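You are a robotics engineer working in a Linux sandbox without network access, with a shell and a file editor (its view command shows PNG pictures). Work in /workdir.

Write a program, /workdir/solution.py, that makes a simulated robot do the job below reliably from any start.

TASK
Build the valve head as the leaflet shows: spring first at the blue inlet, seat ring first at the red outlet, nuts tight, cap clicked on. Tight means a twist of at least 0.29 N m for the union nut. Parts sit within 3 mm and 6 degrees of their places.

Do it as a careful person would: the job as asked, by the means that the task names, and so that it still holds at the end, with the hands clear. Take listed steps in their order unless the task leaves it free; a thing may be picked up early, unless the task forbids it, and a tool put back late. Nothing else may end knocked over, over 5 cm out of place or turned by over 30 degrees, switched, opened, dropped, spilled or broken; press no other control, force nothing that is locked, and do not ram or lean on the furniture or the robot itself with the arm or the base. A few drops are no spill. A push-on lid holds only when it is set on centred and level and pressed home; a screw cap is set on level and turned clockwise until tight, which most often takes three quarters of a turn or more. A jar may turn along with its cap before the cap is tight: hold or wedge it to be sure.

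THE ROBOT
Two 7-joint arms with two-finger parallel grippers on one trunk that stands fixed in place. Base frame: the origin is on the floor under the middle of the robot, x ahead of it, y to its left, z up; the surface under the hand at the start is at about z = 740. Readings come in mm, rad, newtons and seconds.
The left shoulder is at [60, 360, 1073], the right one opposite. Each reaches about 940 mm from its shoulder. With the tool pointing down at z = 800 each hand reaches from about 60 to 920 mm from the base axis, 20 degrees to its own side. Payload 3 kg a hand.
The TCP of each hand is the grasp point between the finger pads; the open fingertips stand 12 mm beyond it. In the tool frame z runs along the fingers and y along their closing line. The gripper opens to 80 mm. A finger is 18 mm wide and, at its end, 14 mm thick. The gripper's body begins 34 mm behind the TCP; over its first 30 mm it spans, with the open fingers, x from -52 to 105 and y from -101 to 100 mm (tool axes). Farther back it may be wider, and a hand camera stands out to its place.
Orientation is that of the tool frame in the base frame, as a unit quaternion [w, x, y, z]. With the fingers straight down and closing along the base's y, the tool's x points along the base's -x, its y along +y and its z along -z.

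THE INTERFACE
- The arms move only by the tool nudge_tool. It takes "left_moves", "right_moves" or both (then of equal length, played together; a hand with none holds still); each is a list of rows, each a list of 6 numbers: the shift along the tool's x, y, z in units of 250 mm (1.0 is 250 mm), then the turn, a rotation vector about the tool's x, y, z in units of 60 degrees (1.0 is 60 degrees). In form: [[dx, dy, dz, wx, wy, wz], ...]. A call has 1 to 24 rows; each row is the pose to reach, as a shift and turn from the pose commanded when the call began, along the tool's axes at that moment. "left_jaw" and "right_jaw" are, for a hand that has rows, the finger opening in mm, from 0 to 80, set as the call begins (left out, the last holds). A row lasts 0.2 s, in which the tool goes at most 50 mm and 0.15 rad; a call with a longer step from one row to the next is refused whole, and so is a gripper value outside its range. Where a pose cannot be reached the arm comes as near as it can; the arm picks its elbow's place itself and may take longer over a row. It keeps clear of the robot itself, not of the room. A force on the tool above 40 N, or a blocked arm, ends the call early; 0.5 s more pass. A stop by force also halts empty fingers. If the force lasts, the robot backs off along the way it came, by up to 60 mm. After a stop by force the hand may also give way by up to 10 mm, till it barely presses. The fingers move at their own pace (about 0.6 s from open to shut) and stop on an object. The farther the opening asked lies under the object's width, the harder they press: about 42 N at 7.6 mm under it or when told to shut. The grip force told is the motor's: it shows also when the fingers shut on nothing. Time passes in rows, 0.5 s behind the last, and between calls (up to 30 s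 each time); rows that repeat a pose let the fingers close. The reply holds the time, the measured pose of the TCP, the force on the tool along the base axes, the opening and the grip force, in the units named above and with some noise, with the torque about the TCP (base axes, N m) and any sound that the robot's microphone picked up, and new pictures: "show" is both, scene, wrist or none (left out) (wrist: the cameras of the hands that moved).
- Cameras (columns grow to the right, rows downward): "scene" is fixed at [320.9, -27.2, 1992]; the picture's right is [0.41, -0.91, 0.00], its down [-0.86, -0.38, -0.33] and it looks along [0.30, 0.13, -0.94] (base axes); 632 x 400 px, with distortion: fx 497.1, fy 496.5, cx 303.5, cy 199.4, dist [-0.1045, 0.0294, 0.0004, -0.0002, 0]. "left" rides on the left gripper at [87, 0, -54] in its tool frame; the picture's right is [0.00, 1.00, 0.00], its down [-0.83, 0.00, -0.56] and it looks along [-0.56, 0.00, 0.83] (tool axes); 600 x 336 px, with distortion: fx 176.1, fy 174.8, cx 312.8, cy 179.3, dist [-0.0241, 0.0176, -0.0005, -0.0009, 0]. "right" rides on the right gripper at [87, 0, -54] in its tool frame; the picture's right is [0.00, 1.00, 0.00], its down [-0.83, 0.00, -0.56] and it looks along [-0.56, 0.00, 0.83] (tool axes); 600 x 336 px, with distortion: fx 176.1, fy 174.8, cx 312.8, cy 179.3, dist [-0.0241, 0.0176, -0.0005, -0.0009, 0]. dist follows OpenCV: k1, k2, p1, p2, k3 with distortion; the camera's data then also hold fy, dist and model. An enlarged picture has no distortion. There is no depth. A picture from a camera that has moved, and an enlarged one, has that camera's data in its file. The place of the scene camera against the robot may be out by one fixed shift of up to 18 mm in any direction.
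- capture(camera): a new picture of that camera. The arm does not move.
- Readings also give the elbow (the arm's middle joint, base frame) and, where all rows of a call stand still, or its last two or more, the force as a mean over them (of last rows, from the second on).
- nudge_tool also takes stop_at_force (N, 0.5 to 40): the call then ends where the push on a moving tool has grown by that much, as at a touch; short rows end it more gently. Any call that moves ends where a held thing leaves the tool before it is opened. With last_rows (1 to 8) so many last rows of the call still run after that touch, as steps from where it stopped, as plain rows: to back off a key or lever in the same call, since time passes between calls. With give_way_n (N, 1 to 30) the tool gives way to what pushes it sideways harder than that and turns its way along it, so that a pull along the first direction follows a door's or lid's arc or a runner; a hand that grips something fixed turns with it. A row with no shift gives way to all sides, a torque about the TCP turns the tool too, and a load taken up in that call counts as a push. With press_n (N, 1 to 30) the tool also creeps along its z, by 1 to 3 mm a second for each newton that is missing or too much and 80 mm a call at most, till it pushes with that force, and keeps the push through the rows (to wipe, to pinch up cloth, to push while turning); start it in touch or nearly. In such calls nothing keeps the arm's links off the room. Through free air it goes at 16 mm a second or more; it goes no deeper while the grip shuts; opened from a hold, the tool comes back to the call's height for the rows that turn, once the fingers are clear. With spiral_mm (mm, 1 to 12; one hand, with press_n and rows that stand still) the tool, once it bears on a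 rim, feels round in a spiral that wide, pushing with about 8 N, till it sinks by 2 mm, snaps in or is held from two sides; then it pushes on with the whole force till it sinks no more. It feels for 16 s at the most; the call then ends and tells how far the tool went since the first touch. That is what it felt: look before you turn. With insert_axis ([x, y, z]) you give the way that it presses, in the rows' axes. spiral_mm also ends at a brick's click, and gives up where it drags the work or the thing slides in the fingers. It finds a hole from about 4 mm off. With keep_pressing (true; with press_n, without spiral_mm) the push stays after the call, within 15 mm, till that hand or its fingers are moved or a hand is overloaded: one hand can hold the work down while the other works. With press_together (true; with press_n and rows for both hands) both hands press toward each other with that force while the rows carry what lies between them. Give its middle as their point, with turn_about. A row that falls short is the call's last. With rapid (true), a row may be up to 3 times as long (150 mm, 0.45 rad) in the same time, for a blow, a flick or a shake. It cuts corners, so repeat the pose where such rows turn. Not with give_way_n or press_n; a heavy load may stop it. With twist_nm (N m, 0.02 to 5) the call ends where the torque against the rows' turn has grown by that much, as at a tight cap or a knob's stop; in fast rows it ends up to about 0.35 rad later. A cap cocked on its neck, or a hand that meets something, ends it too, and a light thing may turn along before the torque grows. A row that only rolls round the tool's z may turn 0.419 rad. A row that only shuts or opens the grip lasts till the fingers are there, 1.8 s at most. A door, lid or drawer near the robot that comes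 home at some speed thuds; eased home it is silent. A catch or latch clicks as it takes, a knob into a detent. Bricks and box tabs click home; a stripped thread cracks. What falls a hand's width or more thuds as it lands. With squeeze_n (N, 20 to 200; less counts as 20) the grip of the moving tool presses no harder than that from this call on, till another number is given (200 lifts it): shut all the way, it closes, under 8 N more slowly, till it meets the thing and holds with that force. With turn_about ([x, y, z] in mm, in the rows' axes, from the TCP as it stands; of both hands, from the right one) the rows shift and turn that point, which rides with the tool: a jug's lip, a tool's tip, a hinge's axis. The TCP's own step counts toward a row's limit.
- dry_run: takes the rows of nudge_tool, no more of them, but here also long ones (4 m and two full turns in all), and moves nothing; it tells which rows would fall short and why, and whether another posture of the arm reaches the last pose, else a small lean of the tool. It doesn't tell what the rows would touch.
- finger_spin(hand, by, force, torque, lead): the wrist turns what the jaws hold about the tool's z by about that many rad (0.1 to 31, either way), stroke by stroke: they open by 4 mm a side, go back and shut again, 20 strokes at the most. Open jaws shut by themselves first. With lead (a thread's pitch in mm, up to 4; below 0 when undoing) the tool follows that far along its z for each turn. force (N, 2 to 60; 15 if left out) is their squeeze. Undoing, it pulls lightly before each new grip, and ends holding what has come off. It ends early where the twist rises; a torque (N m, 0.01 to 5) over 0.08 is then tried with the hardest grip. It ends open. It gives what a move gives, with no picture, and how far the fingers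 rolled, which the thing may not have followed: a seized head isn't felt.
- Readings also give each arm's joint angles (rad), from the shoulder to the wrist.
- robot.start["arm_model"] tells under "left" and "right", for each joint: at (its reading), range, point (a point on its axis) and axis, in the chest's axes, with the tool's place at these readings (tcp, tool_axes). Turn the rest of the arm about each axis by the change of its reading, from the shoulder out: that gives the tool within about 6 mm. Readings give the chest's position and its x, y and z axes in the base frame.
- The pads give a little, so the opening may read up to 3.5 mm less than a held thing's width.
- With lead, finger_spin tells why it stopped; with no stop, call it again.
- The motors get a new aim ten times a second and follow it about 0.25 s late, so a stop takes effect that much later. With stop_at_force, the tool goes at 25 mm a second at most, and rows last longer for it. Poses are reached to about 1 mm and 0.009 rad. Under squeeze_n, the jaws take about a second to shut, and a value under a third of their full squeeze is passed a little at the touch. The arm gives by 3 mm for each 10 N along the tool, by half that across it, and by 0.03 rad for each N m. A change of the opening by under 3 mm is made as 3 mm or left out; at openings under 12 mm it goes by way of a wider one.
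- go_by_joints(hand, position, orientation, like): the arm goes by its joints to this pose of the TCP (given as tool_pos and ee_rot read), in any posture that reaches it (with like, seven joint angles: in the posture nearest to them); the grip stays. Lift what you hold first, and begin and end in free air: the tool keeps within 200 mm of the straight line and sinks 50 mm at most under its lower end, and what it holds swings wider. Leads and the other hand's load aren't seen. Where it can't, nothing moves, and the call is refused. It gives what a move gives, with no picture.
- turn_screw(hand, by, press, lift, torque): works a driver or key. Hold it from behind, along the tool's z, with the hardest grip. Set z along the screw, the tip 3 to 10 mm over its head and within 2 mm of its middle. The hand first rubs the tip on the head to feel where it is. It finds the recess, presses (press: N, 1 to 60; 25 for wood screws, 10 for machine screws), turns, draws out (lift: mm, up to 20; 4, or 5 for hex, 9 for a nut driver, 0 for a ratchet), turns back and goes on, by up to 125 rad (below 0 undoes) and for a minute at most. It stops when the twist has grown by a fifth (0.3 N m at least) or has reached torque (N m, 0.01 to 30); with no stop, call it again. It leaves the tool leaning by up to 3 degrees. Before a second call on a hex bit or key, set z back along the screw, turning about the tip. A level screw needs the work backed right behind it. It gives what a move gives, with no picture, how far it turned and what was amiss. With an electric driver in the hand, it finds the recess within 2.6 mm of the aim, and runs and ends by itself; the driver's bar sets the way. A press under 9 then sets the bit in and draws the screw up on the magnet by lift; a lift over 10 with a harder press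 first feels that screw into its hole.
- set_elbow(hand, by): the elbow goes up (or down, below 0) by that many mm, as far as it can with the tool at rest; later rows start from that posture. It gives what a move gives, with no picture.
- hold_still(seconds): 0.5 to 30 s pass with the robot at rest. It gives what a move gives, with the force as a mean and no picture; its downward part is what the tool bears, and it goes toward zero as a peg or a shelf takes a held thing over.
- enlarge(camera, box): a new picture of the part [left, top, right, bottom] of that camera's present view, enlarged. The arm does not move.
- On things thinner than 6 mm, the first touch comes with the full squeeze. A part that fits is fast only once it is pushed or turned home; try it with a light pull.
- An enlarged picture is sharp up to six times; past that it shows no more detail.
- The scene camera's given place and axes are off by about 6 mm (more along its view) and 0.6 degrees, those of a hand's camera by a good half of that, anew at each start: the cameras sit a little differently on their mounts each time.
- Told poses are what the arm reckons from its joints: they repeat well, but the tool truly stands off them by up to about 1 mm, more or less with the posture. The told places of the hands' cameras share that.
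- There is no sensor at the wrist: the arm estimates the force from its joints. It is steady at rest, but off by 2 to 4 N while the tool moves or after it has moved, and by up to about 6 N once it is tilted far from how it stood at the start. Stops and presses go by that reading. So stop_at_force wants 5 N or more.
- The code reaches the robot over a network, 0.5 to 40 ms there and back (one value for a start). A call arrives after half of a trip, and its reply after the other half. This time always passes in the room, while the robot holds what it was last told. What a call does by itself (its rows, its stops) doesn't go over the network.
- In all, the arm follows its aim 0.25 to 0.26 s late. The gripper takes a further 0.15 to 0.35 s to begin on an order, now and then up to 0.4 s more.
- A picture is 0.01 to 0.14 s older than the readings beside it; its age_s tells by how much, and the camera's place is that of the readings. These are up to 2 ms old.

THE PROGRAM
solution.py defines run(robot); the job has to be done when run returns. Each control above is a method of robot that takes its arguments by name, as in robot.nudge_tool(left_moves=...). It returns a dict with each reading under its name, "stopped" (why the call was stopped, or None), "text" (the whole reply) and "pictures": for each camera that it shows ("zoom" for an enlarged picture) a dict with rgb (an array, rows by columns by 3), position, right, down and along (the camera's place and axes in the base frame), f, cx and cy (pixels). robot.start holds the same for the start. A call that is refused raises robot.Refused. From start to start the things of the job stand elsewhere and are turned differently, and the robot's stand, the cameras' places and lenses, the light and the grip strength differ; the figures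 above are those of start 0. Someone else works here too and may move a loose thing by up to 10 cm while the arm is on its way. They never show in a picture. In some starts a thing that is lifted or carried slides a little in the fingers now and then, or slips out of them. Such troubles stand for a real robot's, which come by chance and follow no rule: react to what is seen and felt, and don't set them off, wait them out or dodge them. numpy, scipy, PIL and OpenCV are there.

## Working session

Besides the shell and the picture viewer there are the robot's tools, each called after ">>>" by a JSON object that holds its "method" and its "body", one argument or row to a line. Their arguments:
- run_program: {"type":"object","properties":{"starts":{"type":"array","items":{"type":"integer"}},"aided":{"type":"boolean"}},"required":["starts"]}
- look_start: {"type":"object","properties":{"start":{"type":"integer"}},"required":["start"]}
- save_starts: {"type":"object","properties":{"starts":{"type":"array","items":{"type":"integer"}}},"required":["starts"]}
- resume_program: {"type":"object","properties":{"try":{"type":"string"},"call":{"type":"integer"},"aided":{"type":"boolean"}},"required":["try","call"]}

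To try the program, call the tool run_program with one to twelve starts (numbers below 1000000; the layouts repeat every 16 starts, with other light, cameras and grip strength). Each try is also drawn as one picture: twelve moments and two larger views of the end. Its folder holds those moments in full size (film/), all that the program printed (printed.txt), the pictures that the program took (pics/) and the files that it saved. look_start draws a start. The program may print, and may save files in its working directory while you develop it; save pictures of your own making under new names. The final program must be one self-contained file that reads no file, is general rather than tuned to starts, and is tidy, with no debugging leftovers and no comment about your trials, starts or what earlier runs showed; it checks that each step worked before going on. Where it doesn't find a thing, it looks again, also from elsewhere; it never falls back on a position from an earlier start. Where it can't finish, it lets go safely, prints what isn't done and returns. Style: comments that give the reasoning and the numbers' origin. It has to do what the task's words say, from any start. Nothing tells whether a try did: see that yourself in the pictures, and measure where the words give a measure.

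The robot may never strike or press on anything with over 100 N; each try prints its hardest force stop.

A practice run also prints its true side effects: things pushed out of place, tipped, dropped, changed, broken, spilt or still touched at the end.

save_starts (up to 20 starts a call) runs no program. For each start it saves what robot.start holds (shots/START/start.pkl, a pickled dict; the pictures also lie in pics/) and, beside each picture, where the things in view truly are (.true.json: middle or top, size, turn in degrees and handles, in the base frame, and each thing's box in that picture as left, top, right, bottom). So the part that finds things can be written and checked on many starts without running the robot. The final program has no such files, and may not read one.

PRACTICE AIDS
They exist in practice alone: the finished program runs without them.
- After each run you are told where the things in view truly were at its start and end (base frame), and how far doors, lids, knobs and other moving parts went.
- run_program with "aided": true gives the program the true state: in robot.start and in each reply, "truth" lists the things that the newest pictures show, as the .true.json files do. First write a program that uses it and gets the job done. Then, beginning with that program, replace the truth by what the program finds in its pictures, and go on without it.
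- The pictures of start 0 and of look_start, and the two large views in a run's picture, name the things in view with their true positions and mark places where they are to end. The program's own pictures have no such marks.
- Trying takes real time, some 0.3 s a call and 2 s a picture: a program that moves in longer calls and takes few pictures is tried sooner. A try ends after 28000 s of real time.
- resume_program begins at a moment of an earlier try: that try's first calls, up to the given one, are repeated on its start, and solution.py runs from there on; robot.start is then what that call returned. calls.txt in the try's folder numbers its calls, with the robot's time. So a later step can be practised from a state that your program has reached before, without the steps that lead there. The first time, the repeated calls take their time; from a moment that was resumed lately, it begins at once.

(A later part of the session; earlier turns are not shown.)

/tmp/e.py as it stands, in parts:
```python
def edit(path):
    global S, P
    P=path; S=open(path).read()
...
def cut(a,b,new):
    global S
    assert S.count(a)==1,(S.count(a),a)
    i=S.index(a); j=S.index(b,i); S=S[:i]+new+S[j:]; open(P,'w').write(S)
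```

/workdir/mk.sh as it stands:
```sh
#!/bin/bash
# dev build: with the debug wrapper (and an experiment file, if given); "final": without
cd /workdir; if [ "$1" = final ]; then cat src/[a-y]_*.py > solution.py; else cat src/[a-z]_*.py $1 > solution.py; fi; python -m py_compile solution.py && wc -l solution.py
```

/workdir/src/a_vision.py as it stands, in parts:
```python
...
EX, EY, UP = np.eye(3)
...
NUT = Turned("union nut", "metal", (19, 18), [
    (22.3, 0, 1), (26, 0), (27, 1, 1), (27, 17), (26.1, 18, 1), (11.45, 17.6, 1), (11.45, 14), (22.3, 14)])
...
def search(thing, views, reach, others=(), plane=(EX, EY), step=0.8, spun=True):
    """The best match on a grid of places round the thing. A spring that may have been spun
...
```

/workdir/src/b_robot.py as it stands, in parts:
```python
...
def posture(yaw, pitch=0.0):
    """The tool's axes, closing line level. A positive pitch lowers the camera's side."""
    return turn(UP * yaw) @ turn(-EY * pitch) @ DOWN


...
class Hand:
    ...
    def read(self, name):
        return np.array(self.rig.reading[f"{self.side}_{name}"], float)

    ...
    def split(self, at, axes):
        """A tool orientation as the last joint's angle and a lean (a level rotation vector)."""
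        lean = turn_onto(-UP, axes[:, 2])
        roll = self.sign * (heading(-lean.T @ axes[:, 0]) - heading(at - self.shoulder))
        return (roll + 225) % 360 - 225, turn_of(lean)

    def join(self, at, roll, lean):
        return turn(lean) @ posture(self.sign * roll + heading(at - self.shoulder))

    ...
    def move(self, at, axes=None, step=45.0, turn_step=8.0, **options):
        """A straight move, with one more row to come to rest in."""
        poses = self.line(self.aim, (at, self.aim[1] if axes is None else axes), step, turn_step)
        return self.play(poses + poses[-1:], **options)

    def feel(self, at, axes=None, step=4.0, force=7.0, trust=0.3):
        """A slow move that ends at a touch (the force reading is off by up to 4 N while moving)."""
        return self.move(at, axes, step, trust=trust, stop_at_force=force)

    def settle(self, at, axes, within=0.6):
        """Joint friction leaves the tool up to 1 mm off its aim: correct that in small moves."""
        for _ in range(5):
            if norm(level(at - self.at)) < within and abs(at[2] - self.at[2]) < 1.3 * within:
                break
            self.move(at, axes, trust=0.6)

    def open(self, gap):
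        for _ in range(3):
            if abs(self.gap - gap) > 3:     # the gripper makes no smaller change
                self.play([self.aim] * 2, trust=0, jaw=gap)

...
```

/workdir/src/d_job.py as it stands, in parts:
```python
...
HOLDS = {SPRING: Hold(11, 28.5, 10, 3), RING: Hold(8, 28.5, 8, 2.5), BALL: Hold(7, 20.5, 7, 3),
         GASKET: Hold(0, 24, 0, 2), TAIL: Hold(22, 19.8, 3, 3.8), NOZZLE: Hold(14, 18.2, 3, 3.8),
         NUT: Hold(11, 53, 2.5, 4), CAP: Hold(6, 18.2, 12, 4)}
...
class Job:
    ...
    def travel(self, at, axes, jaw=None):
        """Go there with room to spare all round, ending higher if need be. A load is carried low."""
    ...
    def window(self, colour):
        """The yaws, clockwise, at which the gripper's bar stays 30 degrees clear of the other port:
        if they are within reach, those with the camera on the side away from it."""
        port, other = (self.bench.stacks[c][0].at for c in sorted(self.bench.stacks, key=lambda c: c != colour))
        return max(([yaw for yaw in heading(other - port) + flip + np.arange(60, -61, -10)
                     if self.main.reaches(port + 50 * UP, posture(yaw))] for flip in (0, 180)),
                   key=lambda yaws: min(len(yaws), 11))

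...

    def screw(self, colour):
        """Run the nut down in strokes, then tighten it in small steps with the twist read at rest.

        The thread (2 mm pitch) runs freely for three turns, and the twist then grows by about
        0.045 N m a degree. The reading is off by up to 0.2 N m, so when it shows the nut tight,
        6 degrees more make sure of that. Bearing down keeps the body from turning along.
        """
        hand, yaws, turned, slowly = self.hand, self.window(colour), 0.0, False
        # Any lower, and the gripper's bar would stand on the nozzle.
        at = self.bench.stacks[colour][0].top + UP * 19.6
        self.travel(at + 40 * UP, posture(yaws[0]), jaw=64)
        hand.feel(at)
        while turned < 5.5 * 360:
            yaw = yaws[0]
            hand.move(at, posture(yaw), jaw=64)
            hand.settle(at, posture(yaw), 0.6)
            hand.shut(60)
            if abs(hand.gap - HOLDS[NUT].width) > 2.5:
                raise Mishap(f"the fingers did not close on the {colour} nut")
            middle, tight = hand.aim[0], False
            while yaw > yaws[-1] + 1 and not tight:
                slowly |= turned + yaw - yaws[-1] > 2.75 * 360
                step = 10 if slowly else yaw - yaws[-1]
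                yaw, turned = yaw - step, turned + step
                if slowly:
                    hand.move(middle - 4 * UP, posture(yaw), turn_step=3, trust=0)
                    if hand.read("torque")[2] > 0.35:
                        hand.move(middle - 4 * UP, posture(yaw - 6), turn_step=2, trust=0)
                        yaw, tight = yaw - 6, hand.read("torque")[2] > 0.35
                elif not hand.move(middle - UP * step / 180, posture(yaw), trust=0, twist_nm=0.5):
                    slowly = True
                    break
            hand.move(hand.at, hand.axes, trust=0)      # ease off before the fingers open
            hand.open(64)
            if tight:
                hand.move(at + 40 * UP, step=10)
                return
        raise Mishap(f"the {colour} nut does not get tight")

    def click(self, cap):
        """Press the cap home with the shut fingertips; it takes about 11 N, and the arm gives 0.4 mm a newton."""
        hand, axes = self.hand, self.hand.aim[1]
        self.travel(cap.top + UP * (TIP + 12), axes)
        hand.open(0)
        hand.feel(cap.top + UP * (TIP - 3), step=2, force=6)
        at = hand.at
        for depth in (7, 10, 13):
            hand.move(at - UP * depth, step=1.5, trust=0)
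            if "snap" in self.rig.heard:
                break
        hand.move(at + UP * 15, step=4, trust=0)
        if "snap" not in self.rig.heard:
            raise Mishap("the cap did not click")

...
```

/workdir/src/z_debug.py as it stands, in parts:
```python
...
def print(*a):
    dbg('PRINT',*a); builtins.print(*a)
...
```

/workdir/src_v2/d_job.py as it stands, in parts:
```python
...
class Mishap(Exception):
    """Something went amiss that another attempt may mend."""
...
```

```bash
cd /workdir; grep -n "> screw\|> inspect" runs/041_start23/log.txt | tail -8; awk '/> screw/{c++} c==1' runs/041_start23/log.txt | awk '/> inspect/{exit} {print}' | tail -48 | cut -c1-190
```

```text
594:> inspect ['union nut red'] call 375 real 283
600:> screw ['red'] call 379 real 285
712:> inspect ['union nut red'] call 490 real 449
758:> inspect ['union nut blue'] call 520 real 474
765:> screw ['blue'] call 525 real 477
939:> inspect ['union nut blue'] call 698 real 739
981:> inspect ['cap red'] call 723 real 756
991:> inspect ['cap red'] call 730 real 765
  TW cmd 15.0 tool 15.5 nut -176.0 body -15.0 Tz -0.18
    mv l t=644.8 n=5  p=[610.9, 138.8, 826.1] gap 52.6/29.7 F [-3.3, 0.3, 9.1] Tz -0.05 el [262.0, 256.0, 1308.0] 
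  TW cmd 5.0 tool 5.5 nut 173.0 body -15.0 Tz -0.05
    mv l t=646.3 n=5  p=[610.9, 138.8, 826.0] gap 52.6/29.5 F [-3.9, 0.2, 10.2] Tz -0.09 el [264.0, 261.0, 1308.0] 
  TW cmd -5.0 tool -4.5 nut 164.0 body -15.0 Tz -0.09
    mv l t=647.8 n=5  p=[610.9, 138.8, 825.9] gap 52.6/29.6 F [-4.2, -0.7, 8.7] Tz -0.15 el [266.0, 266.0, 1308.0] 
  TW cmd -15.0 tool -14.8 nut 153.0 body -15.0 Tz -0.15
    mv l t=649.4 n=5  p=[610.9, 138.8, 825.9] gap 52.6/29.8 F [-4.2, 0.6, 10.2] Tz -0.15 el [268.0, 271.0, 1308.0] 
  TW cmd -25.0 tool -24.5 nut 143.0 body -15.0 Tz -0.15
    mv l t=650.9 n=5  p=[610.9, 138.8, 825.6] gap 52.6/30.0 F [-3.2, 0.6, 10.2] Tz -0.05 el [270.0, 275.0, 1308.0] 
  TW cmd -35.0 tool -34.7 nut 133.0 body -15.0 Tz -0.05
    mv l t=652.4 n=5  p=[610.9, 138.8, 825.6] gap 52.6/30.1 F [-4.0, 1.7, 9.7] Tz -0.06 el [272.0, 280.0, 1308.0] 
  TW cmd -45.0 tool -44.7 nut 123.0 body -15.0 Tz -0.06
    mv l t=653.9 n=5  p=[610.9, 138.7, 825.2] gap 52.6/29.7 F [-3.1, 0.1, 8.9] Tz -0.05 el [274.0, 285.0, 1308.0] 
  TW cmd -55.0 tool -54.6 nut 114.0 body -15.0 Tz -0.05
    mv l t=655.4 n=5  p=[610.9, 138.8, 825.1] gap 52.6/30.0 F [-3.9, 0.4, 9.6] Tz -0.03 el [276.0, 290.0, 1308.0] 
  TW cmd -65.0 tool -64.6 nut 104.0 body -15.0 Tz -0.03
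    mv l t=656.9 n=5  p=[610.9, 138.8, 825.1] gap 52.6/30.1 F [-5.0, -0.8, 11.4] Tz -0.07 el [278.0, 294.0, 1307.0] 
  TW cmd -75.0 tool -74.5 nut 94.0 body -15.0 Tz -0.07
    mv l t=657.8 n=2  p=[610.9, 138.8, 825.1] gap 52.6/30.3 F [0.5, -2.4, 2.3] Tz 0.02 el [277.0, 294.0, 1308.0] 
    mv l t=659.1 n=2 {'left_jaw': 64.0} p=[610.9, 138.8, 825.0] gap 63.6/0.0 F [-0.6, -1.5, 2.5] Tz -0.01 el [277.0, 294.0, 1308.0] 
    mv l t=662.8 n=16 {'left_jaw': 64.0} p=[610.5, 138.1, 826.0] gap 63.6/0.0 F [-1.2, -0.7, 0.5] Tz -0.15 el [254.0, 238.0, 1306.0] 
    mv l t=664.6 n=2 {'squeeze_n': 60, 'left_jaw': 0.0} p=[610.7, 138.2, 826.0] gap 53.0/29.8 F [-1.5, -0.8, 1.8] Tz -0.08 el [254.0, 238.0, 1306.0] 
    mv l t=666.1 n=5  p=[610.8, 138.6, 825.2] gap 53.0/29.5 F [-1.6, 2.1, 6.8] Tz -0.06 el [257.0, 243.0, 1306.0] 
  TW cmd 35.0 tool 35.2 nut 87.0 body -15.0 Tz -0.06
    mv l t=667.6 n=5  p=[611.1, 138.8, 824.5] gap 52.6/28.7 F [-3.7, -0.1, 7.5] Tz 0.09 el [259.0, 247.0, 1306.0] 
  TW cmd 25.0 tool 25.9 nut 82.0 body -15.0 Tz 0.09
    mv l t=669.1 n=5  p=[611.1, 138.8, 824.5] gap 53.0/30.0 F [-1.6, 1.8, 7.2] Tz 0.43 el [261.0, 252.0, 1306.0] 
  TW cmd 15.0 tool 16.2 nut 78.0 body -15.0 Tz 0.43
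    mv l t=670.6 n=5  p=[611.0, 138.7, 824.5] gap 53.4/29.1 F [-1.7, 1.0, 7.6] Tz 0.23 el [262.0, 255.0, 1307.0] 
  TW cmd 9.0 tool 9.6 nut 78.0 body -15.0 Tz 0.23
    mv l t=672.2 n=5  p=[610.9, 138.7, 824.5] gap 52.6/28.5 F [-1.2, -2.1, 6.8] Tz 0.15 el [264.0, 260.0, 1307.0] 
  TW cmd -1.0 tool -0.3 nut 78.0 body -15.0 Tz 0.15
    mv l t=673.7 n=5  p=[611.2, 138.6, 824.5] gap 53.4/30.2 F [0.6, -1.4, 5.2] Tz 0.21 el [266.0, 264.0, 1308.0] 
  TW cmd -11.0 tool -10.0 nut 78.0 body -15.0 Tz 0.21
    mv l t=675.2 n=5  p=[611.3, 138.5, 824.5] gap 52.6/29.2 F [-0.6, 0.2, 7.0] Tz -0.04 el [268.0, 269.0, 1308.0] 
  TW cmd -21.0 tool -20.8 nut 78.0 body -15.0 Tz -0.04
    mv l t=676.7 n=5  p=[611.1, 138.5, 824.5] gap 53.0/30.1 F [0.2, -1.2, 6.9] Tz 0.22 el [270.0, 274.0, 1308.0] 
  TW cmd -31.0 tool -30.1 nut 78.0 body -15.0 Tz 0.22
    mv l t=678.2 n=5  p=[611.0, 138.4, 824.5] gap 53.0/30.2 F [-0.2, 0.4, 7.2] Tz 0.18 el [272.0, 279.0, 1308.0] 
  TW cmd -41.0 tool -40.6 nut 77.0 body -15.0 Tz 0.18
    mv l t=679.7 n=5  p=[611.4, 138.2, 824.3] gap 52.6/29.4 F [0.4, -0.1, 7.0] Tz 0.56 el [274.0, 283.0, 1308.0] 
  TW cmd -51.0 tool -49.7 nut 77.0 body -15.0 Tz 0.56
    mv l t=681.0 n=4  p=[611.4, 138.0, 824.3] gap 53.4/30.0 F [0.1, 0.5, 5.6] Tz 0.36 el [275.0, 286.0, 1307.0] 
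  TW cmd -57.0 tool -56.2 nut 77.0 body -15.0 Tz 0.36
    mv l t=682.0 n=2  p=[611.4, 138.0, 824.3] gap 53.4/30.4 F [0.1, 0.3, 0.1] Tz -0.15 el [275.0, 286.0, 1307.0] 
    mv l t=683.3 n=2 {'left_jaw': 64.0} p=[611.4, 138.0, 824.2] gap 64.4/0.1 F [-0.2, 0.3, -0.3] Tz -0.06 el [275.0, 286.0, 1307.0] 
    mv l t=685.0 n=6  p=[610.5, 138.9, 865.6] gap 64.4/0.1 F [-0.5, -0.4, 1.1] Tz -0.12 el [255.0, 294.0, 1326.0] 
```

```bash
cd /workdir; cat > dev/tw.py <<'E'
import sys,glob,re,numpy as np
for f in sorted(glob.glob('runs/%s_*/log.txt'%sys.argv[1])):
    L=open(f).read().split('> screw')[1:]
    for s in L:
        s=s.split('> inspect')[0]
        g=max(float(x) for x in re.findall(r'gap [\d.]+/([\d.]+)',s))
        R=[(float(a),float(b),float(c),float(d),float(e)) for a,b,c,d,e in re.findall(r'TW cmd (\S+) tool (\S+) nut (\S+) body (\S+) Tz (\S+)',s) if c!='[]' and d!='[]']
        out=[]
        for p,q in zip([None]+R,R):
            dn=(p[2]-q[2]+180)%360-180 if p else 0
            out.append('%d:%.2f/%.1f'%(dn,q[4],(q[1]-q[0]+180)%360-180))
        print(f.split('/')[1],'grip',g,'body',R[0][3],R[-1][3],' '.join(out[-int(sys.argv[2]):]))
E
python dev/tw.py 041 18; for f in runs/0[34]*/log.txt; do g=$(grep -A400 "> screw" $f | grep -o "gap 5[0-9.]*/[0-9.]*" | cut -d/ -f2 | sort -n | tail -1); [ -n "$g" ] && echo -n "$(echo $f | cut -d/ -f2):$g "; done
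```

```text
041_start19 grip 26.7 body 83.0 83.0 0:-0.02/0.1 11:0.14/0.0 9:0.12/0.1 11:0.09/-0.1 10:0.03/-0.2 9:0.02/0.1 11:0.08/-0.1 9:-0.02/0.1 11:0.11/0.0 10:0.12/-0.1 9:0.16/0.2 10:0.19/0.3 8:0.14/0.2 4:0.47/0.7 3:0.73/1.3
041_start19 grip 26.4 body 83.0 83.0 0:0.06/0.2 10:-0.04/0.2 10:-0.03/0.2 10:0.03/0.0 10:0.05/0.2 10:0.05/-0.1 10:0.09/0.1 10:0.10/0.2 10:0.09/0.1 10:-0.01/0.0 10:0.08/0.0 10:0.09/0.2 10:0.38/0.5 2:0.47/0.6
041_start23 grip 30.9 body -15.0 -15.0 11:-0.15/0.2 10:-0.15/0.5 10:-0.05/0.3 10:-0.06/0.3 9:-0.05/0.4 10:-0.03/0.4 10:-0.07/0.5 7:-0.06/0.2 5:0.09/0.9 4:0.43/1.2 0:0.23/0.6 0:0.15/0.7 0:0.21/1.0 0:-0.04/0.2 0:0.22/0.9 1:0.18/0.4 0:0.56/1.3 0:0.36/0.8
041_start23 grip 30.8 body -15.0 -16.0 0:0.31/1.0 0:0.05/0.1 0:0.42/0.9 0:0.14/0.6 0:0.25/0.3 1:0.20/0.7 0:-0.03/0.1 0:0.43/0.9 0:0.21/0.9 0:0.16/0.4 0:0.31/0.5 0:-0.13/0.0 0:0.15/0.6 0:0.36/0.9 0:0.33/1.1 0:0.06/0.6 1:0.37/0.9 0:0.39/0.9
041_start30 grip 33.6 body -75.0 -75.0 0:0.03/0.3 11:0.10/-0.1 9:0.11/0.2 11:0.13/-0.2 9:0.03/0.1 10:-0.15/0.2 10:0.13/0.2 10:0.10/0.2 10:-0.01/0.0 10:0.03/0.1 11:-0.06/0.0 9:0.22/0.1 9:0.36/0.9 4:0.61/1.3
041_start30 grip 33.5 body -75.0 -75.0 0:0.02/-0.1 10:-0.13/-0.1 10:0.05/0.0 10:0.03/-0.1 10:-0.02/-0.1 10:-0.01/0.2 10:-0.02/0.0 10:0.11/-0.2 10:-0.06/0.1 10:-0.06/0.0 10:0.00/0.1 10:0.09/-0.1 9:0.31/0.7 5:0.63/1.4 0:0.57/0.9
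041_start33 grip 32.6 body -61.0 -61.0 0:-0.12/0.0 9:-0.12/0.2 11:-0.09/-0.2 9:0.00/0.0 10:0.02/0.1 11:-0.21/-0.3 9:-0.13/0.1 11:-0.02/-0.1 10:0.06/-0.1 10:-0.02/-0.3 9:0.04/0.0 10:0.11/0.1 10:0.25/0.6 5:0.46/0.9 0:0.33/0.5 0:0.47/0.9 1:0.46/0.8
041_start33 grip 32.5 body -62.0 -62.0 0:-0.01/0.0 9:-0.15/-0.1 9:-0.12/0.0 10:0.00/0.1 10:-0.04/0.1 10:-0.06/0.2 10:-0.13/-0.1 10:-0.06/0.3 10:-0.10/0.3 10:-0.12/0.3 10:-0.25/0.1 10:0.14/0.2 9:0.18/0.5 2:0.30/0.5 7:0.68/1.4 0:0.54/1.2
041_start37 grip 33.6 body 3.0 3.0 10:0.15/0.2 10:0.09/0.1 10:0.05/-0.2 10:0.04/0.0 10:0.14/-0.1 10:0.12/-0.1 10:0.06/0.0 10:0.15/-0.1 10:0.05/0.0 10:0.07/0.1 10:0.05/0.0 10:0.07/0.0 10:0.11/0.3 10:0.16/0.0 10:0.16/0.2 10:0.16/-0.1 6:0.40/0.6 5:0.46/0.9
041_start37 grip 33.6 body 2.0 2.0 0:0.13/0.0 10:0.04/0.1 11:-0.02/-0.1 10:0.00/-0.1 9:0.05/0.3 10:0.06/0.2 10:0.11/0.1 10:-0.04/0.1 10:-0.01/0.2 8:0.25/0.2 7:0.51/1.2 3:0.78/1.5
041_start43 grip 42.8 body 110.0 110.0 0:-0.01/0.2 10:0.10/0.1 10:0.04/-0.1 10:0.14/0.0 10:0.16/0.0 10:0.04/0.1 10:0.04/-0.1 10:0.05/0.0 10:0.16/0.3 10:0.12/0.2 10:0.22/-0.1 10:0.27/0.2 10:0.41/0.9 5:0.79/1.4
041_start43 grip 42.6 body 110.0 110.0 0:0.11/-0.1 10:0.17/0.3 10:0.06/0.2 10:0.09/0.4 10:0.11/0.2 10:0.11/0.3 10:0.12/0.1 10:0.15/0.1 10:0.15/0.1 11:0.10/0.0 10:0.16/0.2 9:0.13/0.4 8:0.42/0.5 4:0.73/1.1
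041_start45 grip 23.7 body -92.0 -92.0 0:0.08/0.1 10:0.14/0.1 10:0.19/-0.1 10:0.20/0.0 10:0.10/0.0 10:0.19/0.0 10:0.16/-0.1 10:0.22/-0.1 10:0.19/0.0 10:0.14/0.1 10:0.10/0.0 10:0.22/-0.1 9:0.45/0.4 0:0.40/0.3
041_start45 grip 23.8 body -93.0 -93.0 0:0.19/-0.1 10:0.19/-0.2 10:0.16/0.0 10:0.21/0.0 10:0.22/-0.2 10:0.19/0.0 10:0.20/-0.1 9:0.27/0.1 11:0.23/0.0 10:0.17/0.0 9:0.17/0.2 11:0.14/-0.1 9:0.43/0.2 4:0.58/0.6
031_start0:42.7 031_start1:38.7 031_start11:40.7 031_start13:43.7 031_start14:28.5 031_start4:35.6 031_start8:28.7 031_start9:38.7 040_start18:37.6 040_start21:37.8 040_start22:43.4 040_start25:40.9 040_start26:42.7 040_start28:43.7 040_start30:33.7 040_start31:33.7 041_start19:26.7 041_start23:30.9 041_start30:33.6 041_start33:32.6 041_start37:33.6 041_start43:42.8 041_start45:23.8 
```

```bash
cd /workdir; cat > dev/tw2.py <<'E'
import sys,glob,re,numpy as np
for f in sorted(glob.glob('runs/%s_*/log.txt'%sys.argv[1])):
    L=open(f).read().split('> screw')[1:]
    for s in L:
        s=s.split('> inspect')[0]
        T=lambda l: float(re.search(r'Tz (\S+)',l).group(1))
        ls=s.split('\n')
        shut=[T(l) for l in ls if 'squeeze_n' in l]
        opn=[T(l) for l in ls if "n=2 {'left_jaw': 64" in l or "n=2 {'right_jaw': 64" in l]
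        fast=[T(l) for l in ls if 'twist_nm' in l]
        R=[(float(c),float(e)) for a,b,c,d,e in re.findall(r'TW cmd (\S+) tool (\S+) nut (\S+) body (\S+) Tz (\S+)',s) if c!='[]']
        free=[q[1] for p,q,n in zip(R,R[1:],R[2:]) if (q[0]-n[0]+180)%360-180>=9]
        st=lambda a:'%.2f±%.2f(%d)'%(np.mean(a),np.std(a),len(a)) if len(a) else '-'
        print(f.split('/')[1],'shut',st(shut),'open',st(opn),'fast',st(fast),'free',st(free), 'max %.2f'%max(free) if free else '')
E
python dev/tw2.py 041;  python dev/tw2.py 040
```

```text
041_start19 shut 0.08±0.09(10) open 0.14±0.05(11) fast 0.11±0.05(16) free 0.09±0.05(10) max 0.16
041_start19 shut 0.08±0.06(10) open 0.08±0.03(11) fast 0.08±0.05(14) free 0.05±0.05(11) max 0.10
041_start23 shut -0.11±0.08(10) open -0.08±0.05(11) fast -0.13±0.07(14) free -0.07±0.08(10) max 0.13
041_start23 shut -0.09±0.07(12) open -0.10±0.04(14) fast -0.10±0.05(15) free -0.10±0.05(10) max 0.01
041_start30 shut -0.04±0.09(10) open 0.04±0.08(11) fast -0.01±0.11(14) free 0.06±0.10(11) max 0.22
041_start30 shut -0.01±0.08(10) open -0.01±0.10(11) fast -0.06±0.12(14) free -0.00±0.07(11) max 0.11
041_start33 shut -0.06±0.11(10) open -0.04±0.08(11) fast -0.05±0.08(14) free -0.03±0.09(11) max 0.11
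041_start33 shut -0.10±0.09(10) open -0.01±0.07(11) fast -0.03±0.07(14) free -0.08±0.09(11) max 0.14
041_start37 shut 0.02±0.05(11) open 0.04±0.11(12) fast 0.01±0.10(9) free 0.10±0.04(16) max 0.16
041_start37 shut 0.07±0.06(10) open 0.04±0.07(11) fast 0.04±0.06(9) free 0.03±0.05(7) max 0.11
041_start43 shut 0.05±0.09(10) open 0.13±0.07(11) fast 0.10±0.06(14) free 0.12±0.07(11) max 0.27
041_start43 shut 0.12±0.05(10) open 0.12±0.11(11) fast 0.10±0.09(13) free 0.12±0.03(10) max 0.17
041_start45 shut 0.14±0.05(10) open 0.14±0.06(11) fast 0.09±0.05(14) free 0.17±0.04(11) max 0.22
041_start45 shut 0.14±0.05(10) open 0.17±0.03(11) fast 0.14±0.04(15) free 0.20±0.03(11) max 0.27
040_start18 shut 0.10±0.12(10) open 0.14±0.07(11) fast 0.12±0.06(14) free - 
040_start18 shut 0.11±0.08(10) open 0.15±0.09(11) fast 0.11±0.10(13) free - 
040_start21 shut 0.02±0.07(11) open 0.06±0.05(12) fast 0.04±0.04(9) free - 
040_start21 shut 0.00±0.06(10) open 0.00±0.06(11) fast 0.00±0.07(9) free - 
040_start22 shut -0.06±0.06(10) open -0.05±0.03(11) fast -0.08±0.05(14) free - 
040_start22 shut -0.06±0.07(10) open -0.02±0.05(11) fast -0.05±0.06(15) free - 
040_start25 shut -0.05±0.05(10) open 0.01±0.05(11) fast -0.03±0.06(9) free - 
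040_start25 shut -0.01±0.07(11) open -0.03±0.07(12) fast -0.06±0.07(9) free - 
040_start26 shut -0.06±0.07(10) open 0.01±0.08(11) fast -0.02±0.08(15) free - 
040_start26 shut 0.01±0.08(10) open 0.01±0.08(11) fast 0.02±0.08(15) free - 
040_start28 shut 0.01±0.08(10) open 0.04±0.09(11) fast 0.01±0.10(13) free - 
040_start28 shut -0.04±0.08(10) open 0.02±0.05(11) fast 0.02±0.06(15) free - 
040_start30 shut -0.05±0.12(10) open 0.05±0.07(11) fast -0.01±0.10(11) free - 
040_start30 shut 0.01±0.09(10) open -0.01±0.12(11) fast -0.00±0.08(14) free - 
040_start31 shut -0.06±0.07(10) open -0.08±0.06(11) fast -0.10±0.06(14) free - 
040_start31 shut -0.08±0.05(10) open -0.09±0.06(11) fast -0.10±0.07(13) free - 
```

```bash
cd /workdir; cp -r src src_v6; python - <<'E'
exec(open('/workdir/dev/e.py').read()); edit('src/d_job.py')
cut('    def screw(self, colour):','    def click(self, cap):','''    def screw(self, colour):
        """Run the nut down in strokes, then tighten it in small steps with the twist read at rest.

        The thread (2 mm pitch) runs freely for three turns, and the twist then grows by about
        0.06 N m a degree. The reading scatters by 0.1 N m about a zero that the open fingers show,
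        so 0.55 is asked for where 0.29 is needed. A weak grip slips before that, but bites hardest
        at each of the nut's 16 flutes: then the twist has to show at two flutes running.
        Bearing down keeps the body from turning along.
        """
        hand, yaws, turned, slowly = self.hand, self.window(colour), 0.0, False
        zeros, firm, twist = [], [], 0      # firm: how far the hand had turned whenever the twist was enough
        # Any lower, and the gripper's bar would stand on the nozzle.
        at = self.bench.stacks[colour][0].top + UP * 19.6
        self.travel(at + 40 * UP, posture(yaws[0]), jaw=64)
        hand.feel(at)
        while turned < 5.5 * 360:
            yaw = yaws[0]
            hand.move(at, posture(yaw), jaw=64)
            hand.settle(at, posture(yaw), 0.6)
            zeros.append(hand.read("torque")[2])
            hand.shut(60)
            if abs(hand.gap - HOLDS[NUT].width) > 2.5:
                raise Mishap(f"the fingers did not close on the {colour} nut")
            middle, tight = hand.aim[0], False
            while yaw > yaws[-1] + 1 and not tight:
                slowly |= turned + yaw - yaws[-1] > 2.75 * 360
                step = 3 if firm or twist > 0.15 else 8 if slowly else yaw - yaws[-1]
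                yaw, turned = yaw - step, turned + step
                if slowly:
                    hand.move(middle - 4 * UP, posture(yaw), turn_step=3, trust=0)
                    twist = hand.read("torque")[2] - np.median(zeros)
                    firm += [turned] * bool(twist > 0.32)
                    tight = len(firm) > 1 and twist > 0.55 or len(firm) > 2 and firm[-1] - firm[0] > 22
                elif not hand.move(middle - UP * step / 180, posture(yaw), trust=0, twist_nm=0.5):
                    slowly = True
                    break
            hand.move(hand.at, hand.axes, trust=0)      # ease off before the fingers open
            hand.open(64)
            zeros.append(hand.read("torque")[2])
            if tight:
                hand.move(at + 40 * UP, step=10)
                return
        raise Mishap(f"the {colour} nut does not get tight")

''')
E
cat dev/e.py; ls dev; sed -n 1,40p dev/x6.py; grep -n "> screw" runs/041_start45/log.txt runs/041_start43/log.txt; sed -n 470,480p runs/041_start45/calls.txt | cut -c1-200
```

```text
def edit(path):
    global S, P
    P=path; S=open(path).read()
def sub(a,b):
    global S
    assert S.count(a)==1,(S.count(a),a)
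    S=S.replace(a,b); open(P,'w').write(S)
def cut(a,b,new):
    global S
    assert S.count(a)==1,(S.count(a),a)
    i=S.index(a); j=S.index(b,i); S=S[:i]+new+S[j:]; open(P,'w').write(S)
base.py
base2.py
c.sh
cal6.npy
ctx.sh
e.py
e1.py
e10.py
e11.py
e12.py
e13.py
e14.py
e2.py
e3.py
e4.py
e5.py
e6.py
e7.py
e8.py
e9.py
fk.py
g1.py
g2.py
g3.py
g4.py
gaskets.pkl
geo.py
gk1.py
gk2.py
hk.py
hx.py
hx2.py
ld.py
mont.py
raw.py
rk.py
rk2.py
rk3.py
rk4.py
slips.py
st.py
t1.py
t2.py
t3.py
t4.py
t5.py
tiles.py
tw.py
tw2.py
vis0.py
vt.py
x1.py
x2.py
x3.py
x4.py
x5.py
x6.py
x7.py


# drop experiment: let parts fall (over the body, or tilted over the mat) and recover them
def run(robot):
    global _job
    _job=j=Job(robot); rng=np.random.default_rng(int(abs(robot.start['left_tool_pos'][0])*10)+SEED)
    def ready(shape):
        for _ in range(12):
            try:
                if not j.hand.load: j.pick(shape)
                if j.ready: return True
                j.set_down()
            except Mishap as m:
                dbg('PRINT  M:',m)
                if _<5: print(' M:',str(m)[-38:])
        return False
    try:
        j.begin()
        for shape in SHAPES(rng):
            j.steps.sort(key=lambda s:s.shape is not shape); j.bad_grips=[]; j.mistaken=[]; TW[:]=[]; j.clearance=10
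            if not ready(shape): print('could not pick',shape.name); break
            twins=j.bench.listed(shape)
            h=j.hand; a,b=(s[0].top for s in j.bench.stacks.values()); mode=rng.random()<OVER_BODY
            if mode:
                for _ in range(100):
                    c=(a+b)/2+unit(b-a)*rng.uniform(-80,80)+np.cross(UP,unit(b-a))*rng.uniform(-36,36)
                    if min(norm(c-a),norm(c-b))>16: break
                ax=posture(0); j.travel(c+UP*30-ax@h.load.foot,ax)
            else:
                j.set_down(); t=j.bench.loose[-1]
                ready(shape); twins=j.bench.listed(shape); pitch=rng.choice([-62,-50])
                ax=next((p for p in (posture(y,pitch) for y in rng.permutation(np.arange(-180,180,10))) if j.attains(level(t.at)+UP*800,p)),posture(0))
                j.travel(level(t.at)+UP*rng.uniform(790,830),ax)
            h.play([h.aim]*3,jaw=h.gap+20); h.load=None; j.forget(shape,h.at); TW[:]=twins
            j.view(level(h.at)+UP*760,posture(0),300,10,150)
            print('DROP',shape.name,'body' if mode else 'mat',_r(h.at,0),[(t['centre'],t['tilt']) for t in _truth if t['name']==_NM[shape.name] and not any(norm(o.at-t['centre'])<8 for o in twins)])
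            n=_mycall.n
            try: ok=ready(shape)
            except Failure as f: ok=False; print(' F:',f)
            TW[:]=[]; print(' ->',ok,_mycall.n-n,'calls')
runs/041_start45/log.txt:752:> screw ['red'] call 476 real 341
runs/041_start45/log.txt:998:> screw ['blue'] call 691 real 533
runs/041_start43/log.txt:779:> screw ['red'] call 538 real 396
runs/041_start43/log.txt:929:> screw ['blue'] call 669 real 566
470 662.6 s nudge_tool
471 663.9 s nudge_tool
472 665.2 s nudge_tool
473 666.5 s nudge_tool
474 668.9 s nudge_tool
475 670.0 s nudge_tool
476 670.1 s enlarge
477 672.8 s nudge_tool
478 673.9 s nudge_tool
479 677.4 s nudge_tool
480 678.4 s nudge_tool
```

```bash
cd /workdir; ./mk.sh
```

```text
1953 solution.py
```

>>> {"method": "run_program", "body": {
  "starts": [45,14,43,24,20,47,42],
  "aided": true
}}

```text
start 45: the program ran to its end; ended at 1924 s after 1297 calls; force stops 0; side effects: none; picture: runs/042_start45/film.png
truly, at the start (base frame, mm): valve head body middle [659.0, 45.0, 773.0], turned -93.0 degrees; valve spring middle [709.0, 207.0, 750.0], turned -82.0 degrees; valve ball middle [765.0, -59.0, 751.0], turned -176.0 degrees; seat ring middle [766.0, 125.0, 746.0], turned -65.0 degrees; red gasket middle [834.0, 119.0, 756.0], turned -96.0 degrees; seat ring middle [774.0, 211.0, 746.0], turned 33.0 degrees; valve ball middle [584.0, 184.0, 751.0], turned -176.0 degrees; valve spring middle [643.0, 238.0, 750.0], turned -82.0 degrees; red gasket middle [837.0, 54.0, 756.0], turned -90.0 degrees; barbed hose tail middle [579.0, 260.0, 762.0], turned 69.0 degrees; filling nozzle middle [849.0, 254.0, 767.0], turned -129.0 degrees; union nut middle [615.0, 454.0, 749.0], turned 28.0 degrees; union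 nut middle [737.0, 357.0, 749.0], turned -141.0 degrees; nozzle cap middle [807.0, 400.0, 750.0], turned 13.0 degrees; coil nut middle [667.0, -207.0, 746.0], turned -90.0 degrees; coil nut middle [742.0, -207.0, 746.0], turned -90.0 degrees
truly, at the end (base frame, mm): valve head body middle [660.0, 45.0, 773.0], turned -93.0 degrees; valve spring middle [655.0, 91.0, 764.0], turned -174.0 degrees; valve ball middle [655.0, 91.0, 781.0], turned 174.0 degrees; seat ring middle [650.0, -1.0, 760.0], turned -170.0 degrees; valve ball middle [650.0, -1.0, 773.0], turned -177.0 degrees; valve spring middle [651.0, 0.0, 789.0], turned -114.0 degrees; barbed hose tail middle [655.0, 92.0, 827.0], turned 65.0 degrees; filling nozzle middle [651.0, 0.0, 831.0], turned 153.0 degrees; union nut middle [655.0, 91.0, 807.0], turned -99.0 degrees; union nut middle [650.0, -1.0, 807.0], turned -17.0 degrees; nozzle cap middle [651.0, 0.0, 853.0], turned 10.0 degrees; coil nut middle [667.0, -207.0, 746.0], turned -90.0 degrees
Trying again: the seat ring slipped out of the fingers.
Trying again: the seat ring slipped out of the fingers.
Trying again: the union nut is not where and as it was thought to be.
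Trying again: the union nut slipped out of the fingers.
Trying again: the fingers met something above the union nut.
The valve head is built.
FINAL [('d body', 773, 0), ('spring', 764, 0), ('e ball', 781, 133), ('t ring', 793, 3), ('gasket', 802, 0), ('t ring', 760, 180), ('e ball', 773, 8), ('spring', 789, 3), ('gasket', 802, 0), ('e tail', 827, 0), ('nozzle', 831, 0), ('on nut', 807, 0), ('on nut', 807, 0), ('le cap', 853, 0)]

start 14: the program ran to its end; ended at 1122 s after 824 calls; force stops 0; side effects: none; picture: runs/042_start14/film.png
truly, at the start (base frame, mm): valve head body middle [660.0, 135.0, 773.0], turned -75.0 degrees; valve spring middle [777.0, 274.0, 750.0], turned -76.0 degrees; valve ball middle [717.0, 16.0, 751.0], turned -17.0 degrees; seat ring middle [832.0, 238.0, 746.0], turned -96.0 degrees; red gasket middle [837.0, 162.0, 756.0], turned -90.0 degrees; seat ring middle [748.0, 355.0, 746.0], turned -73.0 degrees; valve ball middle [659.0, 25.0, 751.0], turned -26.0 degrees; valve spring middle [625.0, 252.0, 750.0], turned 153.0 degrees; red gasket middle [835.0, 79.0, 756.0], turned -86.0 degrees; barbed hose tail middle [763.0, -55.0, 762.0], turned -159.0 degrees; filling nozzle middle [917.0, 492.0, 767.0], turned 65.0 degrees; union nut middle [587.0, 346.0, 749.0], turned 55.0 degrees; union nut middle [782.0, 425.0, 749.0], turned -14.0 degrees; nozzle cap middle [850.0, 375.0, 750.0], turned -97.0 degrees; coil nut middle [667.0, -157.0, 746.0], turned -90.0 degrees; coil nut middle [742.0, -157.0, 746.0], turned -90.0 degrees
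truly, at the end (base frame, mm): valve head body middle [660.0, 134.0, 773.0], turned -76.0 degrees; valve spring middle [665.0, 88.0, 789.0], turned -81.0 degrees; valve ball middle [665.0, 87.0, 773.0], turned 7.0 degrees; seat ring middle [665.0, 87.0, 760.0], turned -148.0 degrees; red gasket middle [665.0, 88.0, 802.0], turned -115.0 degrees; seat ring middle [642.0, 177.0, 793.0], turned -79.0 degrees; valve ball middle [642.0, 176.0, 781.0], turned -74.0 degrees; valve spring middle [642.0, 176.0, 764.0], turned 130.0 degrees; red gasket middle [642.0, 177.0, 802.0], turned -111.0 degrees; barbed hose tail middle [642.0, 177.0, 827.0], turned -125.0 degrees; filling nozzle middle [665.0, 87.0, 831.0], turned -23.0 degrees; union nut middle [665.0, 88.0, 807.0], turned 95.0 degrees; union nut middle [642.0, 177.0, 807.0], turned 95.0 degrees; nozzle cap middle [665.0, 87.0, 854.0], turned -172.0 degrees
The valve head is built.
FINAL [('d body', 773, 0), ('spring', 789, 3), ('e ball', 773, 6), ('t ring', 760, 0), ('gasket', 802, 0), ('t ring', 793, 4), ('e ball', 781, 24), ('spring', 764, 0), ('gasket', 802, 0), ('e tail', 827, 0), ('nozzle', 831, 0), ('on nut', 807, 0), ('on nut', 807, 0), ('le cap', 854, 0)]

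start 43: the program ran to its end; ended at 1385 s after 984 calls; force stops 0; side effects: none; picture: runs/042_start43/film.png
truly, at the start (base frame, mm): valve head body middle [506.0, -32.0, 773.0], turned 110.0 degrees; valve spring middle [589.0, 214.0, 750.0], turned -126.0 degrees; valve ball middle [601.0, -92.0, 751.0], turned 172.0 degrees; seat ring middle [591.0, 101.0, 746.0], turned -121.0 degrees; red gasket middle [733.0, 114.0, 756.0], turned -88.0 degrees; seat ring middle [753.0, 239.0, 746.0], turned -133.0 degrees; valve ball middle [756.0, -154.0, 751.0], turned 122.0 degrees; valve spring middle [544.0, 295.0, 750.0], turned -70.0 degrees; red gasket middle [738.0, 2.0, 748.0], turned -102.0 degrees; barbed hose tail middle [700.0, 446.0, 762.0], turned -60.0 degrees; filling nozzle middle [631.0, 336.0, 767.0], turned -10.0 degrees; union nut middle [460.0, 236.0, 749.0], turned -30.0 degrees; union nut middle [514.0, 412.0, 749.0], turned -177.0 degrees; nozzle cap middle [824.0, 362.0, 750.0], turned 145.0 degrees; coil nut middle [642.0, -207.0, 746.0], turned -90.0 degrees; coil nut middle [567.0, -207.0, 746.0], turned -90.0 degrees
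truly, at the end (base frame, mm): valve head body middle [507.0, -32.0, 773.0], turned 110.0 degrees; valve spring middle [530.0, -73.0, 764.0], turned -164.0 degrees; valve ball middle [530.0, -73.0, 781.0], turned 160.0 degrees; seat ring middle [498.0, 14.0, 760.0], turned -111.0 degrees; red gasket middle [529.0, -72.0, 802.0], turned -138.0 degrees; seat ring middle [529.0, -72.0, 793.0], turned -153.0 degrees; valve ball middle [498.0, 14.0, 773.0], turned -116.0 degrees; valve spring middle [497.0, 15.0, 789.0], turned -68.0 degrees; red gasket middle [498.0, 15.0, 802.0], turned -69.0 degrees; barbed hose tail middle [529.0, -72.0, 827.0], turned 159.0 degrees; filling nozzle middle [497.0, 14.0, 831.0], turned -11.0 degrees; union nut middle [529.0, -72.0, 807.0], turned 14.0 degrees; union nut middle [498.0, 14.0, 807.0], turned 107.0 degrees; nozzle cap middle [497.0, 14.0, 854.0], turned 146.0 degrees; coil nut middle [567.0, -207.0, 746.0], turned -90.0 degrees; blue valve middle [692.0, -367.0, 773.0], turned -90.0 degrees
Trying again: there was no room to take the gasket.
Trying again: the gasket had to be unhooked from the rack.
Trying again: the gasket had to be unhooked from the rack.
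Trying again: the gasket had to be unhooked from the rack.
Trying again: the union nut slipped out of the fingers.
The valve head is built.
FINAL [('d body', 773, 0), ('spring', 764, 0), ('e ball', 781, 5), ('t ring', 760, 0), ('gasket', 802, 0), ('t ring', 793, 3), ('e ball', 773, 56), ('spring', 789, 2), ('gasket', 802, 0), ('e tail', 827, 0), ('nozzle', 831, 0), ('on nut', 807, 0), ('on nut', 807, 0), ('le cap', 854, 0)]

start 24: the program ran to its end; ended at 1379 s after 1167 calls; force stops 0; side effects: none; picture: runs/042_start24/film.png
truly, at the start (base frame, mm): valve head body middle [642.0, -50.0, 773.0], turned -10.0 degrees; valve spring middle [618.0, 184.0, 750.0], turned -61.0 degrees; valve ball middle [707.0, 27.0, 751.0], turned 20.0 degrees; seat ring middle [743.0, 217.0, 746.0], turned -69.0 degrees; red gasket middle [837.0, 112.0, 756.0], turned -90.0 degrees; seat ring middle [840.0, 280.0, 746.0], turned 30.0 degrees; valve ball middle [764.0, -40.0, 751.0], turned 94.0 degrees; valve spring middle [668.0, 303.0, 750.0], turned -59.0 degrees; red gasket middle [826.0, 38.0, 753.0], turned -91.0 degrees; barbed hose tail middle [705.0, 121.0, 762.0], turned -119.0 degrees; filling nozzle middle [597.0, 254.0, 767.0], turned 49.0 degrees; union nut middle [490.0, 301.0, 749.0], turned 57.0 degrees; union nut middle [651.0, 420.0, 749.0], turned -23.0 degrees; nozzle cap middle [842.0, 218.0, 750.0], turned -177.0 degrees; coil nut middle [667.0, -207.0, 746.0], turned -90.0 degrees; coil nut middle [742.0, -207.0, 746.0], turned -90.0 degrees
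truly, at the end (base frame, mm): valve head body middle [643.0, -51.0, 773.0], turned -10.0 degrees; valve spring middle [597.0, -50.0, 764.0], turned -47.0 degrees; valve ball middle [687.0, -65.0, 773.0], turned 109.0 degrees; seat ring middle [687.0, -65.0, 760.0], turned -79.0 degrees; red gasket middle [596.0, -49.0, 802.0], turned -90.0 degrees; seat ring middle [597.0, -49.0, 793.0], turned -21.0 degrees; valve ball middle [597.0, -50.0, 781.0], turned 85.0 degrees; valve spring middle [687.0, -65.0, 789.0], turned -59.0 degrees; red gasket middle [687.0, -66.0, 802.0], turned -79.0 degrees; barbed hose tail middle [596.0, -50.0, 827.0], turned -160.0 degrees; filling nozzle middle [687.0, -66.0, 831.0], turned 49.0 degrees; union nut middle [687.0, -65.0, 807.0], turned 104.0 degrees; union nut middle [596.0, -50.0, 807.0], turned -32.0 degrees; nozzle cap middle [687.0, -66.0, 854.0], turned -177.0 degrees; coil nut middle [667.0, -207.0, 746.0], turned -90.0 degrees
Trying again: there was no room to take the gasket.
Trying again: the gasket had to be unhooked from the rack.
Trying again: there was no room to take the gasket.
The valve head is built.
FINAL [('d body', 773, 0), ('spring', 764, 0), ('e ball', 773, 18), ('t ring', 760, 0), ('gasket', 802, 0), ('t ring', 793, 3), ('e ball', 781, 4), ('spring', 789, 1), ('gasket', 802, 0), ('e tail', 827, 0), ('nozzle', 831, 0), ('on nut', 807, 0), ('on nut', 807, 0), ('le cap', 854, 0)]

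start 20: the program ran to its end; ended at 1545 s after 1023 calls; force stops 0; side effects: none; picture: runs/042_start20/film.png
truly, at the start (base frame, mm): valve head body middle [487.0, 2.0, 773.0], turned -52.0 degrees; valve spring middle [586.0, 154.0, 750.0], turned -104.0 degrees; valve ball middle [690.0, 179.0, 751.0], turned -96.0 degrees; seat ring middle [639.0, 59.0, 746.0], turned 155.0 degrees; red gasket middle [737.0, 112.0, 756.0], turned -90.0 degrees; seat ring middle [658.0, 205.0, 746.0], turned -130.0 degrees; valve ball middle [616.0, -37.0, 751.0], turned -165.0 degrees; valve spring middle [511.0, 299.0, 750.0], turned -88.0 degrees; red gasket middle [742.0, -13.0, 752.0], turned -88.0 degrees; barbed hose tail middle [805.0, 69.0, 762.0], turned 51.0 degrees; filling nozzle middle [729.0, 341.0, 767.0], turned -129.0 degrees; union nut middle [584.0, 432.0, 749.0], turned 99.0 degrees; union nut middle [583.0, 347.0, 749.0], turned -160.0 degrees; nozzle cap middle [654.0, 263.0, 750.0], turned -61.0 degrees; coil nut middle [567.0, -207.0, 746.0], turned -90.0 degrees; coil nut middle [642.0, -207.0, 746.0], turned -90.0 degrees
truly, at the end (base frame, mm): valve head body middle [487.0, 1.0, 773.0], turned -52.0 degrees; valve spring middle [453.0, 33.0, 764.0], turned 175.0 degrees; valve ball middle [510.0, -39.0, 773.0], turned -82.0 degrees; seat ring middle [510.0, -39.0, 760.0], turned 145.0 degrees; red gasket middle [509.0, -39.0, 802.0], turned 17.0 degrees; seat ring middle [453.0, 34.0, 793.0], turned -153.0 degrees; valve ball middle [453.0, 33.0, 780.0], turned -149.0 degrees; valve spring middle [510.0, -39.0, 789.0], turned -94.0 degrees; red gasket middle [453.0, 34.0, 802.0], turned -53.0 degrees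; barbed hose tail middle [453.0, 33.0, 827.0], turned 19.0 degrees; filling nozzle middle [510.0, -39.0, 831.0], turned -121.0 degrees; union nut middle [453.0, 33.0, 807.0], turned 33.0 degrees; union nut middle [510.0, -39.0, 807.0], turned -115.0 degrees; nozzle cap middle [510.0, -40.0, 854.0], turned -63.0 degrees; coil nut middle [567.0, -207.0, 746.0], turned -90.0 degrees; blue valve middle [692.0, -367.0, 773.0], turned -90.0 degrees
Trying again: the fingers did not close on the spring as they should.
Trying again: the spring is not where and as it was thought to be.
Trying again: there was no room to take the gasket.
Trying again: the nozzle slipped out of the fingers.
Trying again: the arm was stopped on its way.
The valve head is built.
FINAL [('d body', 773, 0), ('spring', 764, 0), ('e ball', 773, 71), ('t ring', 760, 0), ('gasket', 802, 0), ('t ring', 793, 5), ('e ball', 780, 21), ('spring', 789, 1), ('gasket', 802, 0), ('e tail', 827, 0), ('nozzle', 831, 0), ('on nut', 807, 0), ('on nut', 807, 0), ('le cap', 854, 0)]

start 47: the program ran to its end; ended at 1376 s after 964 calls; force stops 0; side effects: none; picture: runs/042_start47/film.png
truly, at the start (base frame, mm): valve head body middle [564.0, 96.0, 773.0], turned -151.0 degrees; valve spring middle [554.0, 273.0, 750.0], turned -61.0 degrees; valve ball middle [835.0, 139.0, 751.0], turned 89.0 degrees; seat ring middle [690.0, 242.0, 746.0], turned -68.0 degrees; red gasket middle [776.0, 157.0, 756.0], turned -88.0 degrees; seat ring middle [798.0, 265.0, 746.0], turned -91.0 degrees; valve ball middle [765.0, -101.0, 751.0], turned -177.0 degrees; valve spring middle [621.0, 339.0, 750.0], turned 109.0 degrees; red gasket middle [788.0, 48.0, 752.0], turned -86.0 degrees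; barbed hose tail middle [700.0, 129.0, 762.0], turned 100.0 degrees; filling nozzle middle [873.0, 506.0, 767.0], turned -20.0 degrees; union nut middle [584.0, 443.0, 749.0], turned -157.0 degrees; union nut middle [737.0, 455.0, 749.0], turned 75.0 degrees; nozzle cap middle [769.0, 386.0, 750.0], turned -151.0 degrees; coil nut middle [617.0, -157.0, 746.0], turned -90.0 degrees; coil nut middle [692.0, -157.0, 746.0], turned -90.0 degrees
truly, at the end (base frame, mm): valve head body middle [564.0, 96.0, 773.0], turned -151.0 degrees; valve spring middle [601.0, 124.0, 764.0], turned 179.0 degrees; seat ring middle [520.0, 80.0, 760.0], turned -70.0 degrees; red gasket middle [600.0, 125.0, 802.0], turned 84.0 degrees; seat ring middle [600.0, 124.0, 793.0], turned 150.0 degrees; valve ball middle [601.0, 124.0, 781.0], turned 1.0 degrees; valve spring middle [520.0, 80.0, 789.0], turned 105.0 degrees; red gasket middle [520.0, 80.0, 802.0], turned -112.0 degrees; barbed hose tail middle [600.0, 124.0, 827.0], turned 100.0 degrees; filling nozzle middle [946.0, 453.0, 767.0], turned -24.0 degrees; union nut middle [584.0, 443.0, 749.0], turned -157.0 degrees; union nut middle [737.0, 455.0, 749.0], turned 75.0 degrees; nozzle cap middle [769.0, 386.0, 750.0], turned -151.0 degrees; coil nut middle [617.0, -157.0, 746.0], turned -90.0 degrees; blue valve middle [742.0, -317.0, 773.0], turned -90.0 degrees
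Trying again: the gasket slipped out of the fingers.
Trying again: the gasket had to be unhooked from the rack.
Trying again: the gasket had to be unhooked from the rack.
Trying again: the gasket had to be unhooked from the rack.
Trying again: the gasket had to be unhooked from the rack.
Trying again: the gasket had to be unhooked from the rack.
Trying again: the nozzle is not where and as it was thought to be.
Trying again: there was no room to take the nozzle.
Giving up: the nozzle lies where the fingers can't get at it. Not done: nozzle at the red port, union nut at the red port, union nut at the blue port, cap at the red port

start 42: the program ran to its end; ended at 1139 s after 822 calls; force stops 0; side effects: none; picture: runs/042_start42/film.png
truly, at the start (base frame, mm): valve head body middle [584.0, 37.0, 773.0], turned -146.0 degrees; valve spring middle [614.0, 193.0, 750.0], turned -71.0 degrees; valve ball middle [828.0, -186.0, 751.0], turned 131.0 degrees; seat ring middle [694.0, 153.0, 746.0], turned -66.0 degrees; red gasket middle [784.0, 118.0, 756.0], turned -85.0 degrees; seat ring middle [743.0, 264.0, 746.0], turned -96.0 degrees; valve ball middle [728.0, -74.0, 751.0], turned 0.0 degrees; valve spring middle [578.0, 293.0, 750.0], turned 91.0 degrees; red gasket middle [790.0, 52.0, 756.0], turned -71.0 degrees; barbed hose tail middle [555.0, 197.0, 762.0], turned -143.0 degrees; filling nozzle middle [833.0, 248.0, 767.0], turned 80.0 degrees; union nut middle [594.0, 445.0, 749.0], turned -145.0 degrees; union nut middle [732.0, 407.0, 749.0], turned -78.0 degrees; nozzle cap middle [803.0, 414.0, 750.0], turned 87.0 degrees; coil nut middle [617.0, -207.0, 746.0], turned -90.0 degrees
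truly, at the end (base frame, mm): valve head body middle [585.0, 37.0, 773.0], turned -146.0 degrees; valve spring middle [619.0, 68.0, 764.0], turned 171.0 degrees; valve ball middle [543.0, 17.0, 773.0], turned -17.0 degrees; seat ring middle [543.0, 17.0, 760.0], turned -72.0 degrees; red gasket middle [543.0, 17.0, 802.0], turned 147.0 degrees; seat ring middle [619.0, 68.0, 793.0], turned -118.0 degrees; valve ball middle [619.0, 68.0, 780.0], turned -43.0 degrees; valve spring middle [543.0, 17.0, 789.0], turned 86.0 degrees; red gasket middle [619.0, 69.0, 802.0], turned -79.0 degrees; barbed hose tail middle [619.0, 69.0, 827.0], turned -150.0 degrees; filling nozzle middle [544.0, 17.0, 831.0], turned -44.0 degrees; union nut middle [543.0, 17.0, 807.0], turned 17.0 degrees; union nut middle [619.0, 68.0, 807.0], turned -37.0 degrees; nozzle cap middle [544.0, 17.0, 853.0], turned 71.0 degrees; coil nut middle [617.0, -207.0, 746.0], turned -90.0 degrees; blue valve middle [742.0, -367.0, 773.0], turned -90.0 degrees
The valve head is built.
FINAL [('d body', 773, 0), ('spring', 764, 0), ('e ball', 773, 2), ('t ring', 760, 0), ('gasket', 802, 0), ('t ring', 793, 4), ('e ball', 780, 64), ('spring', 789, 2), ('gasket', 802, 0), ('e tail', 827, 0), ('nozzle', 831, 0), ('on nut', 807, 0), ('on nut', 807, 0), ('le cap', 853, 0)]
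```

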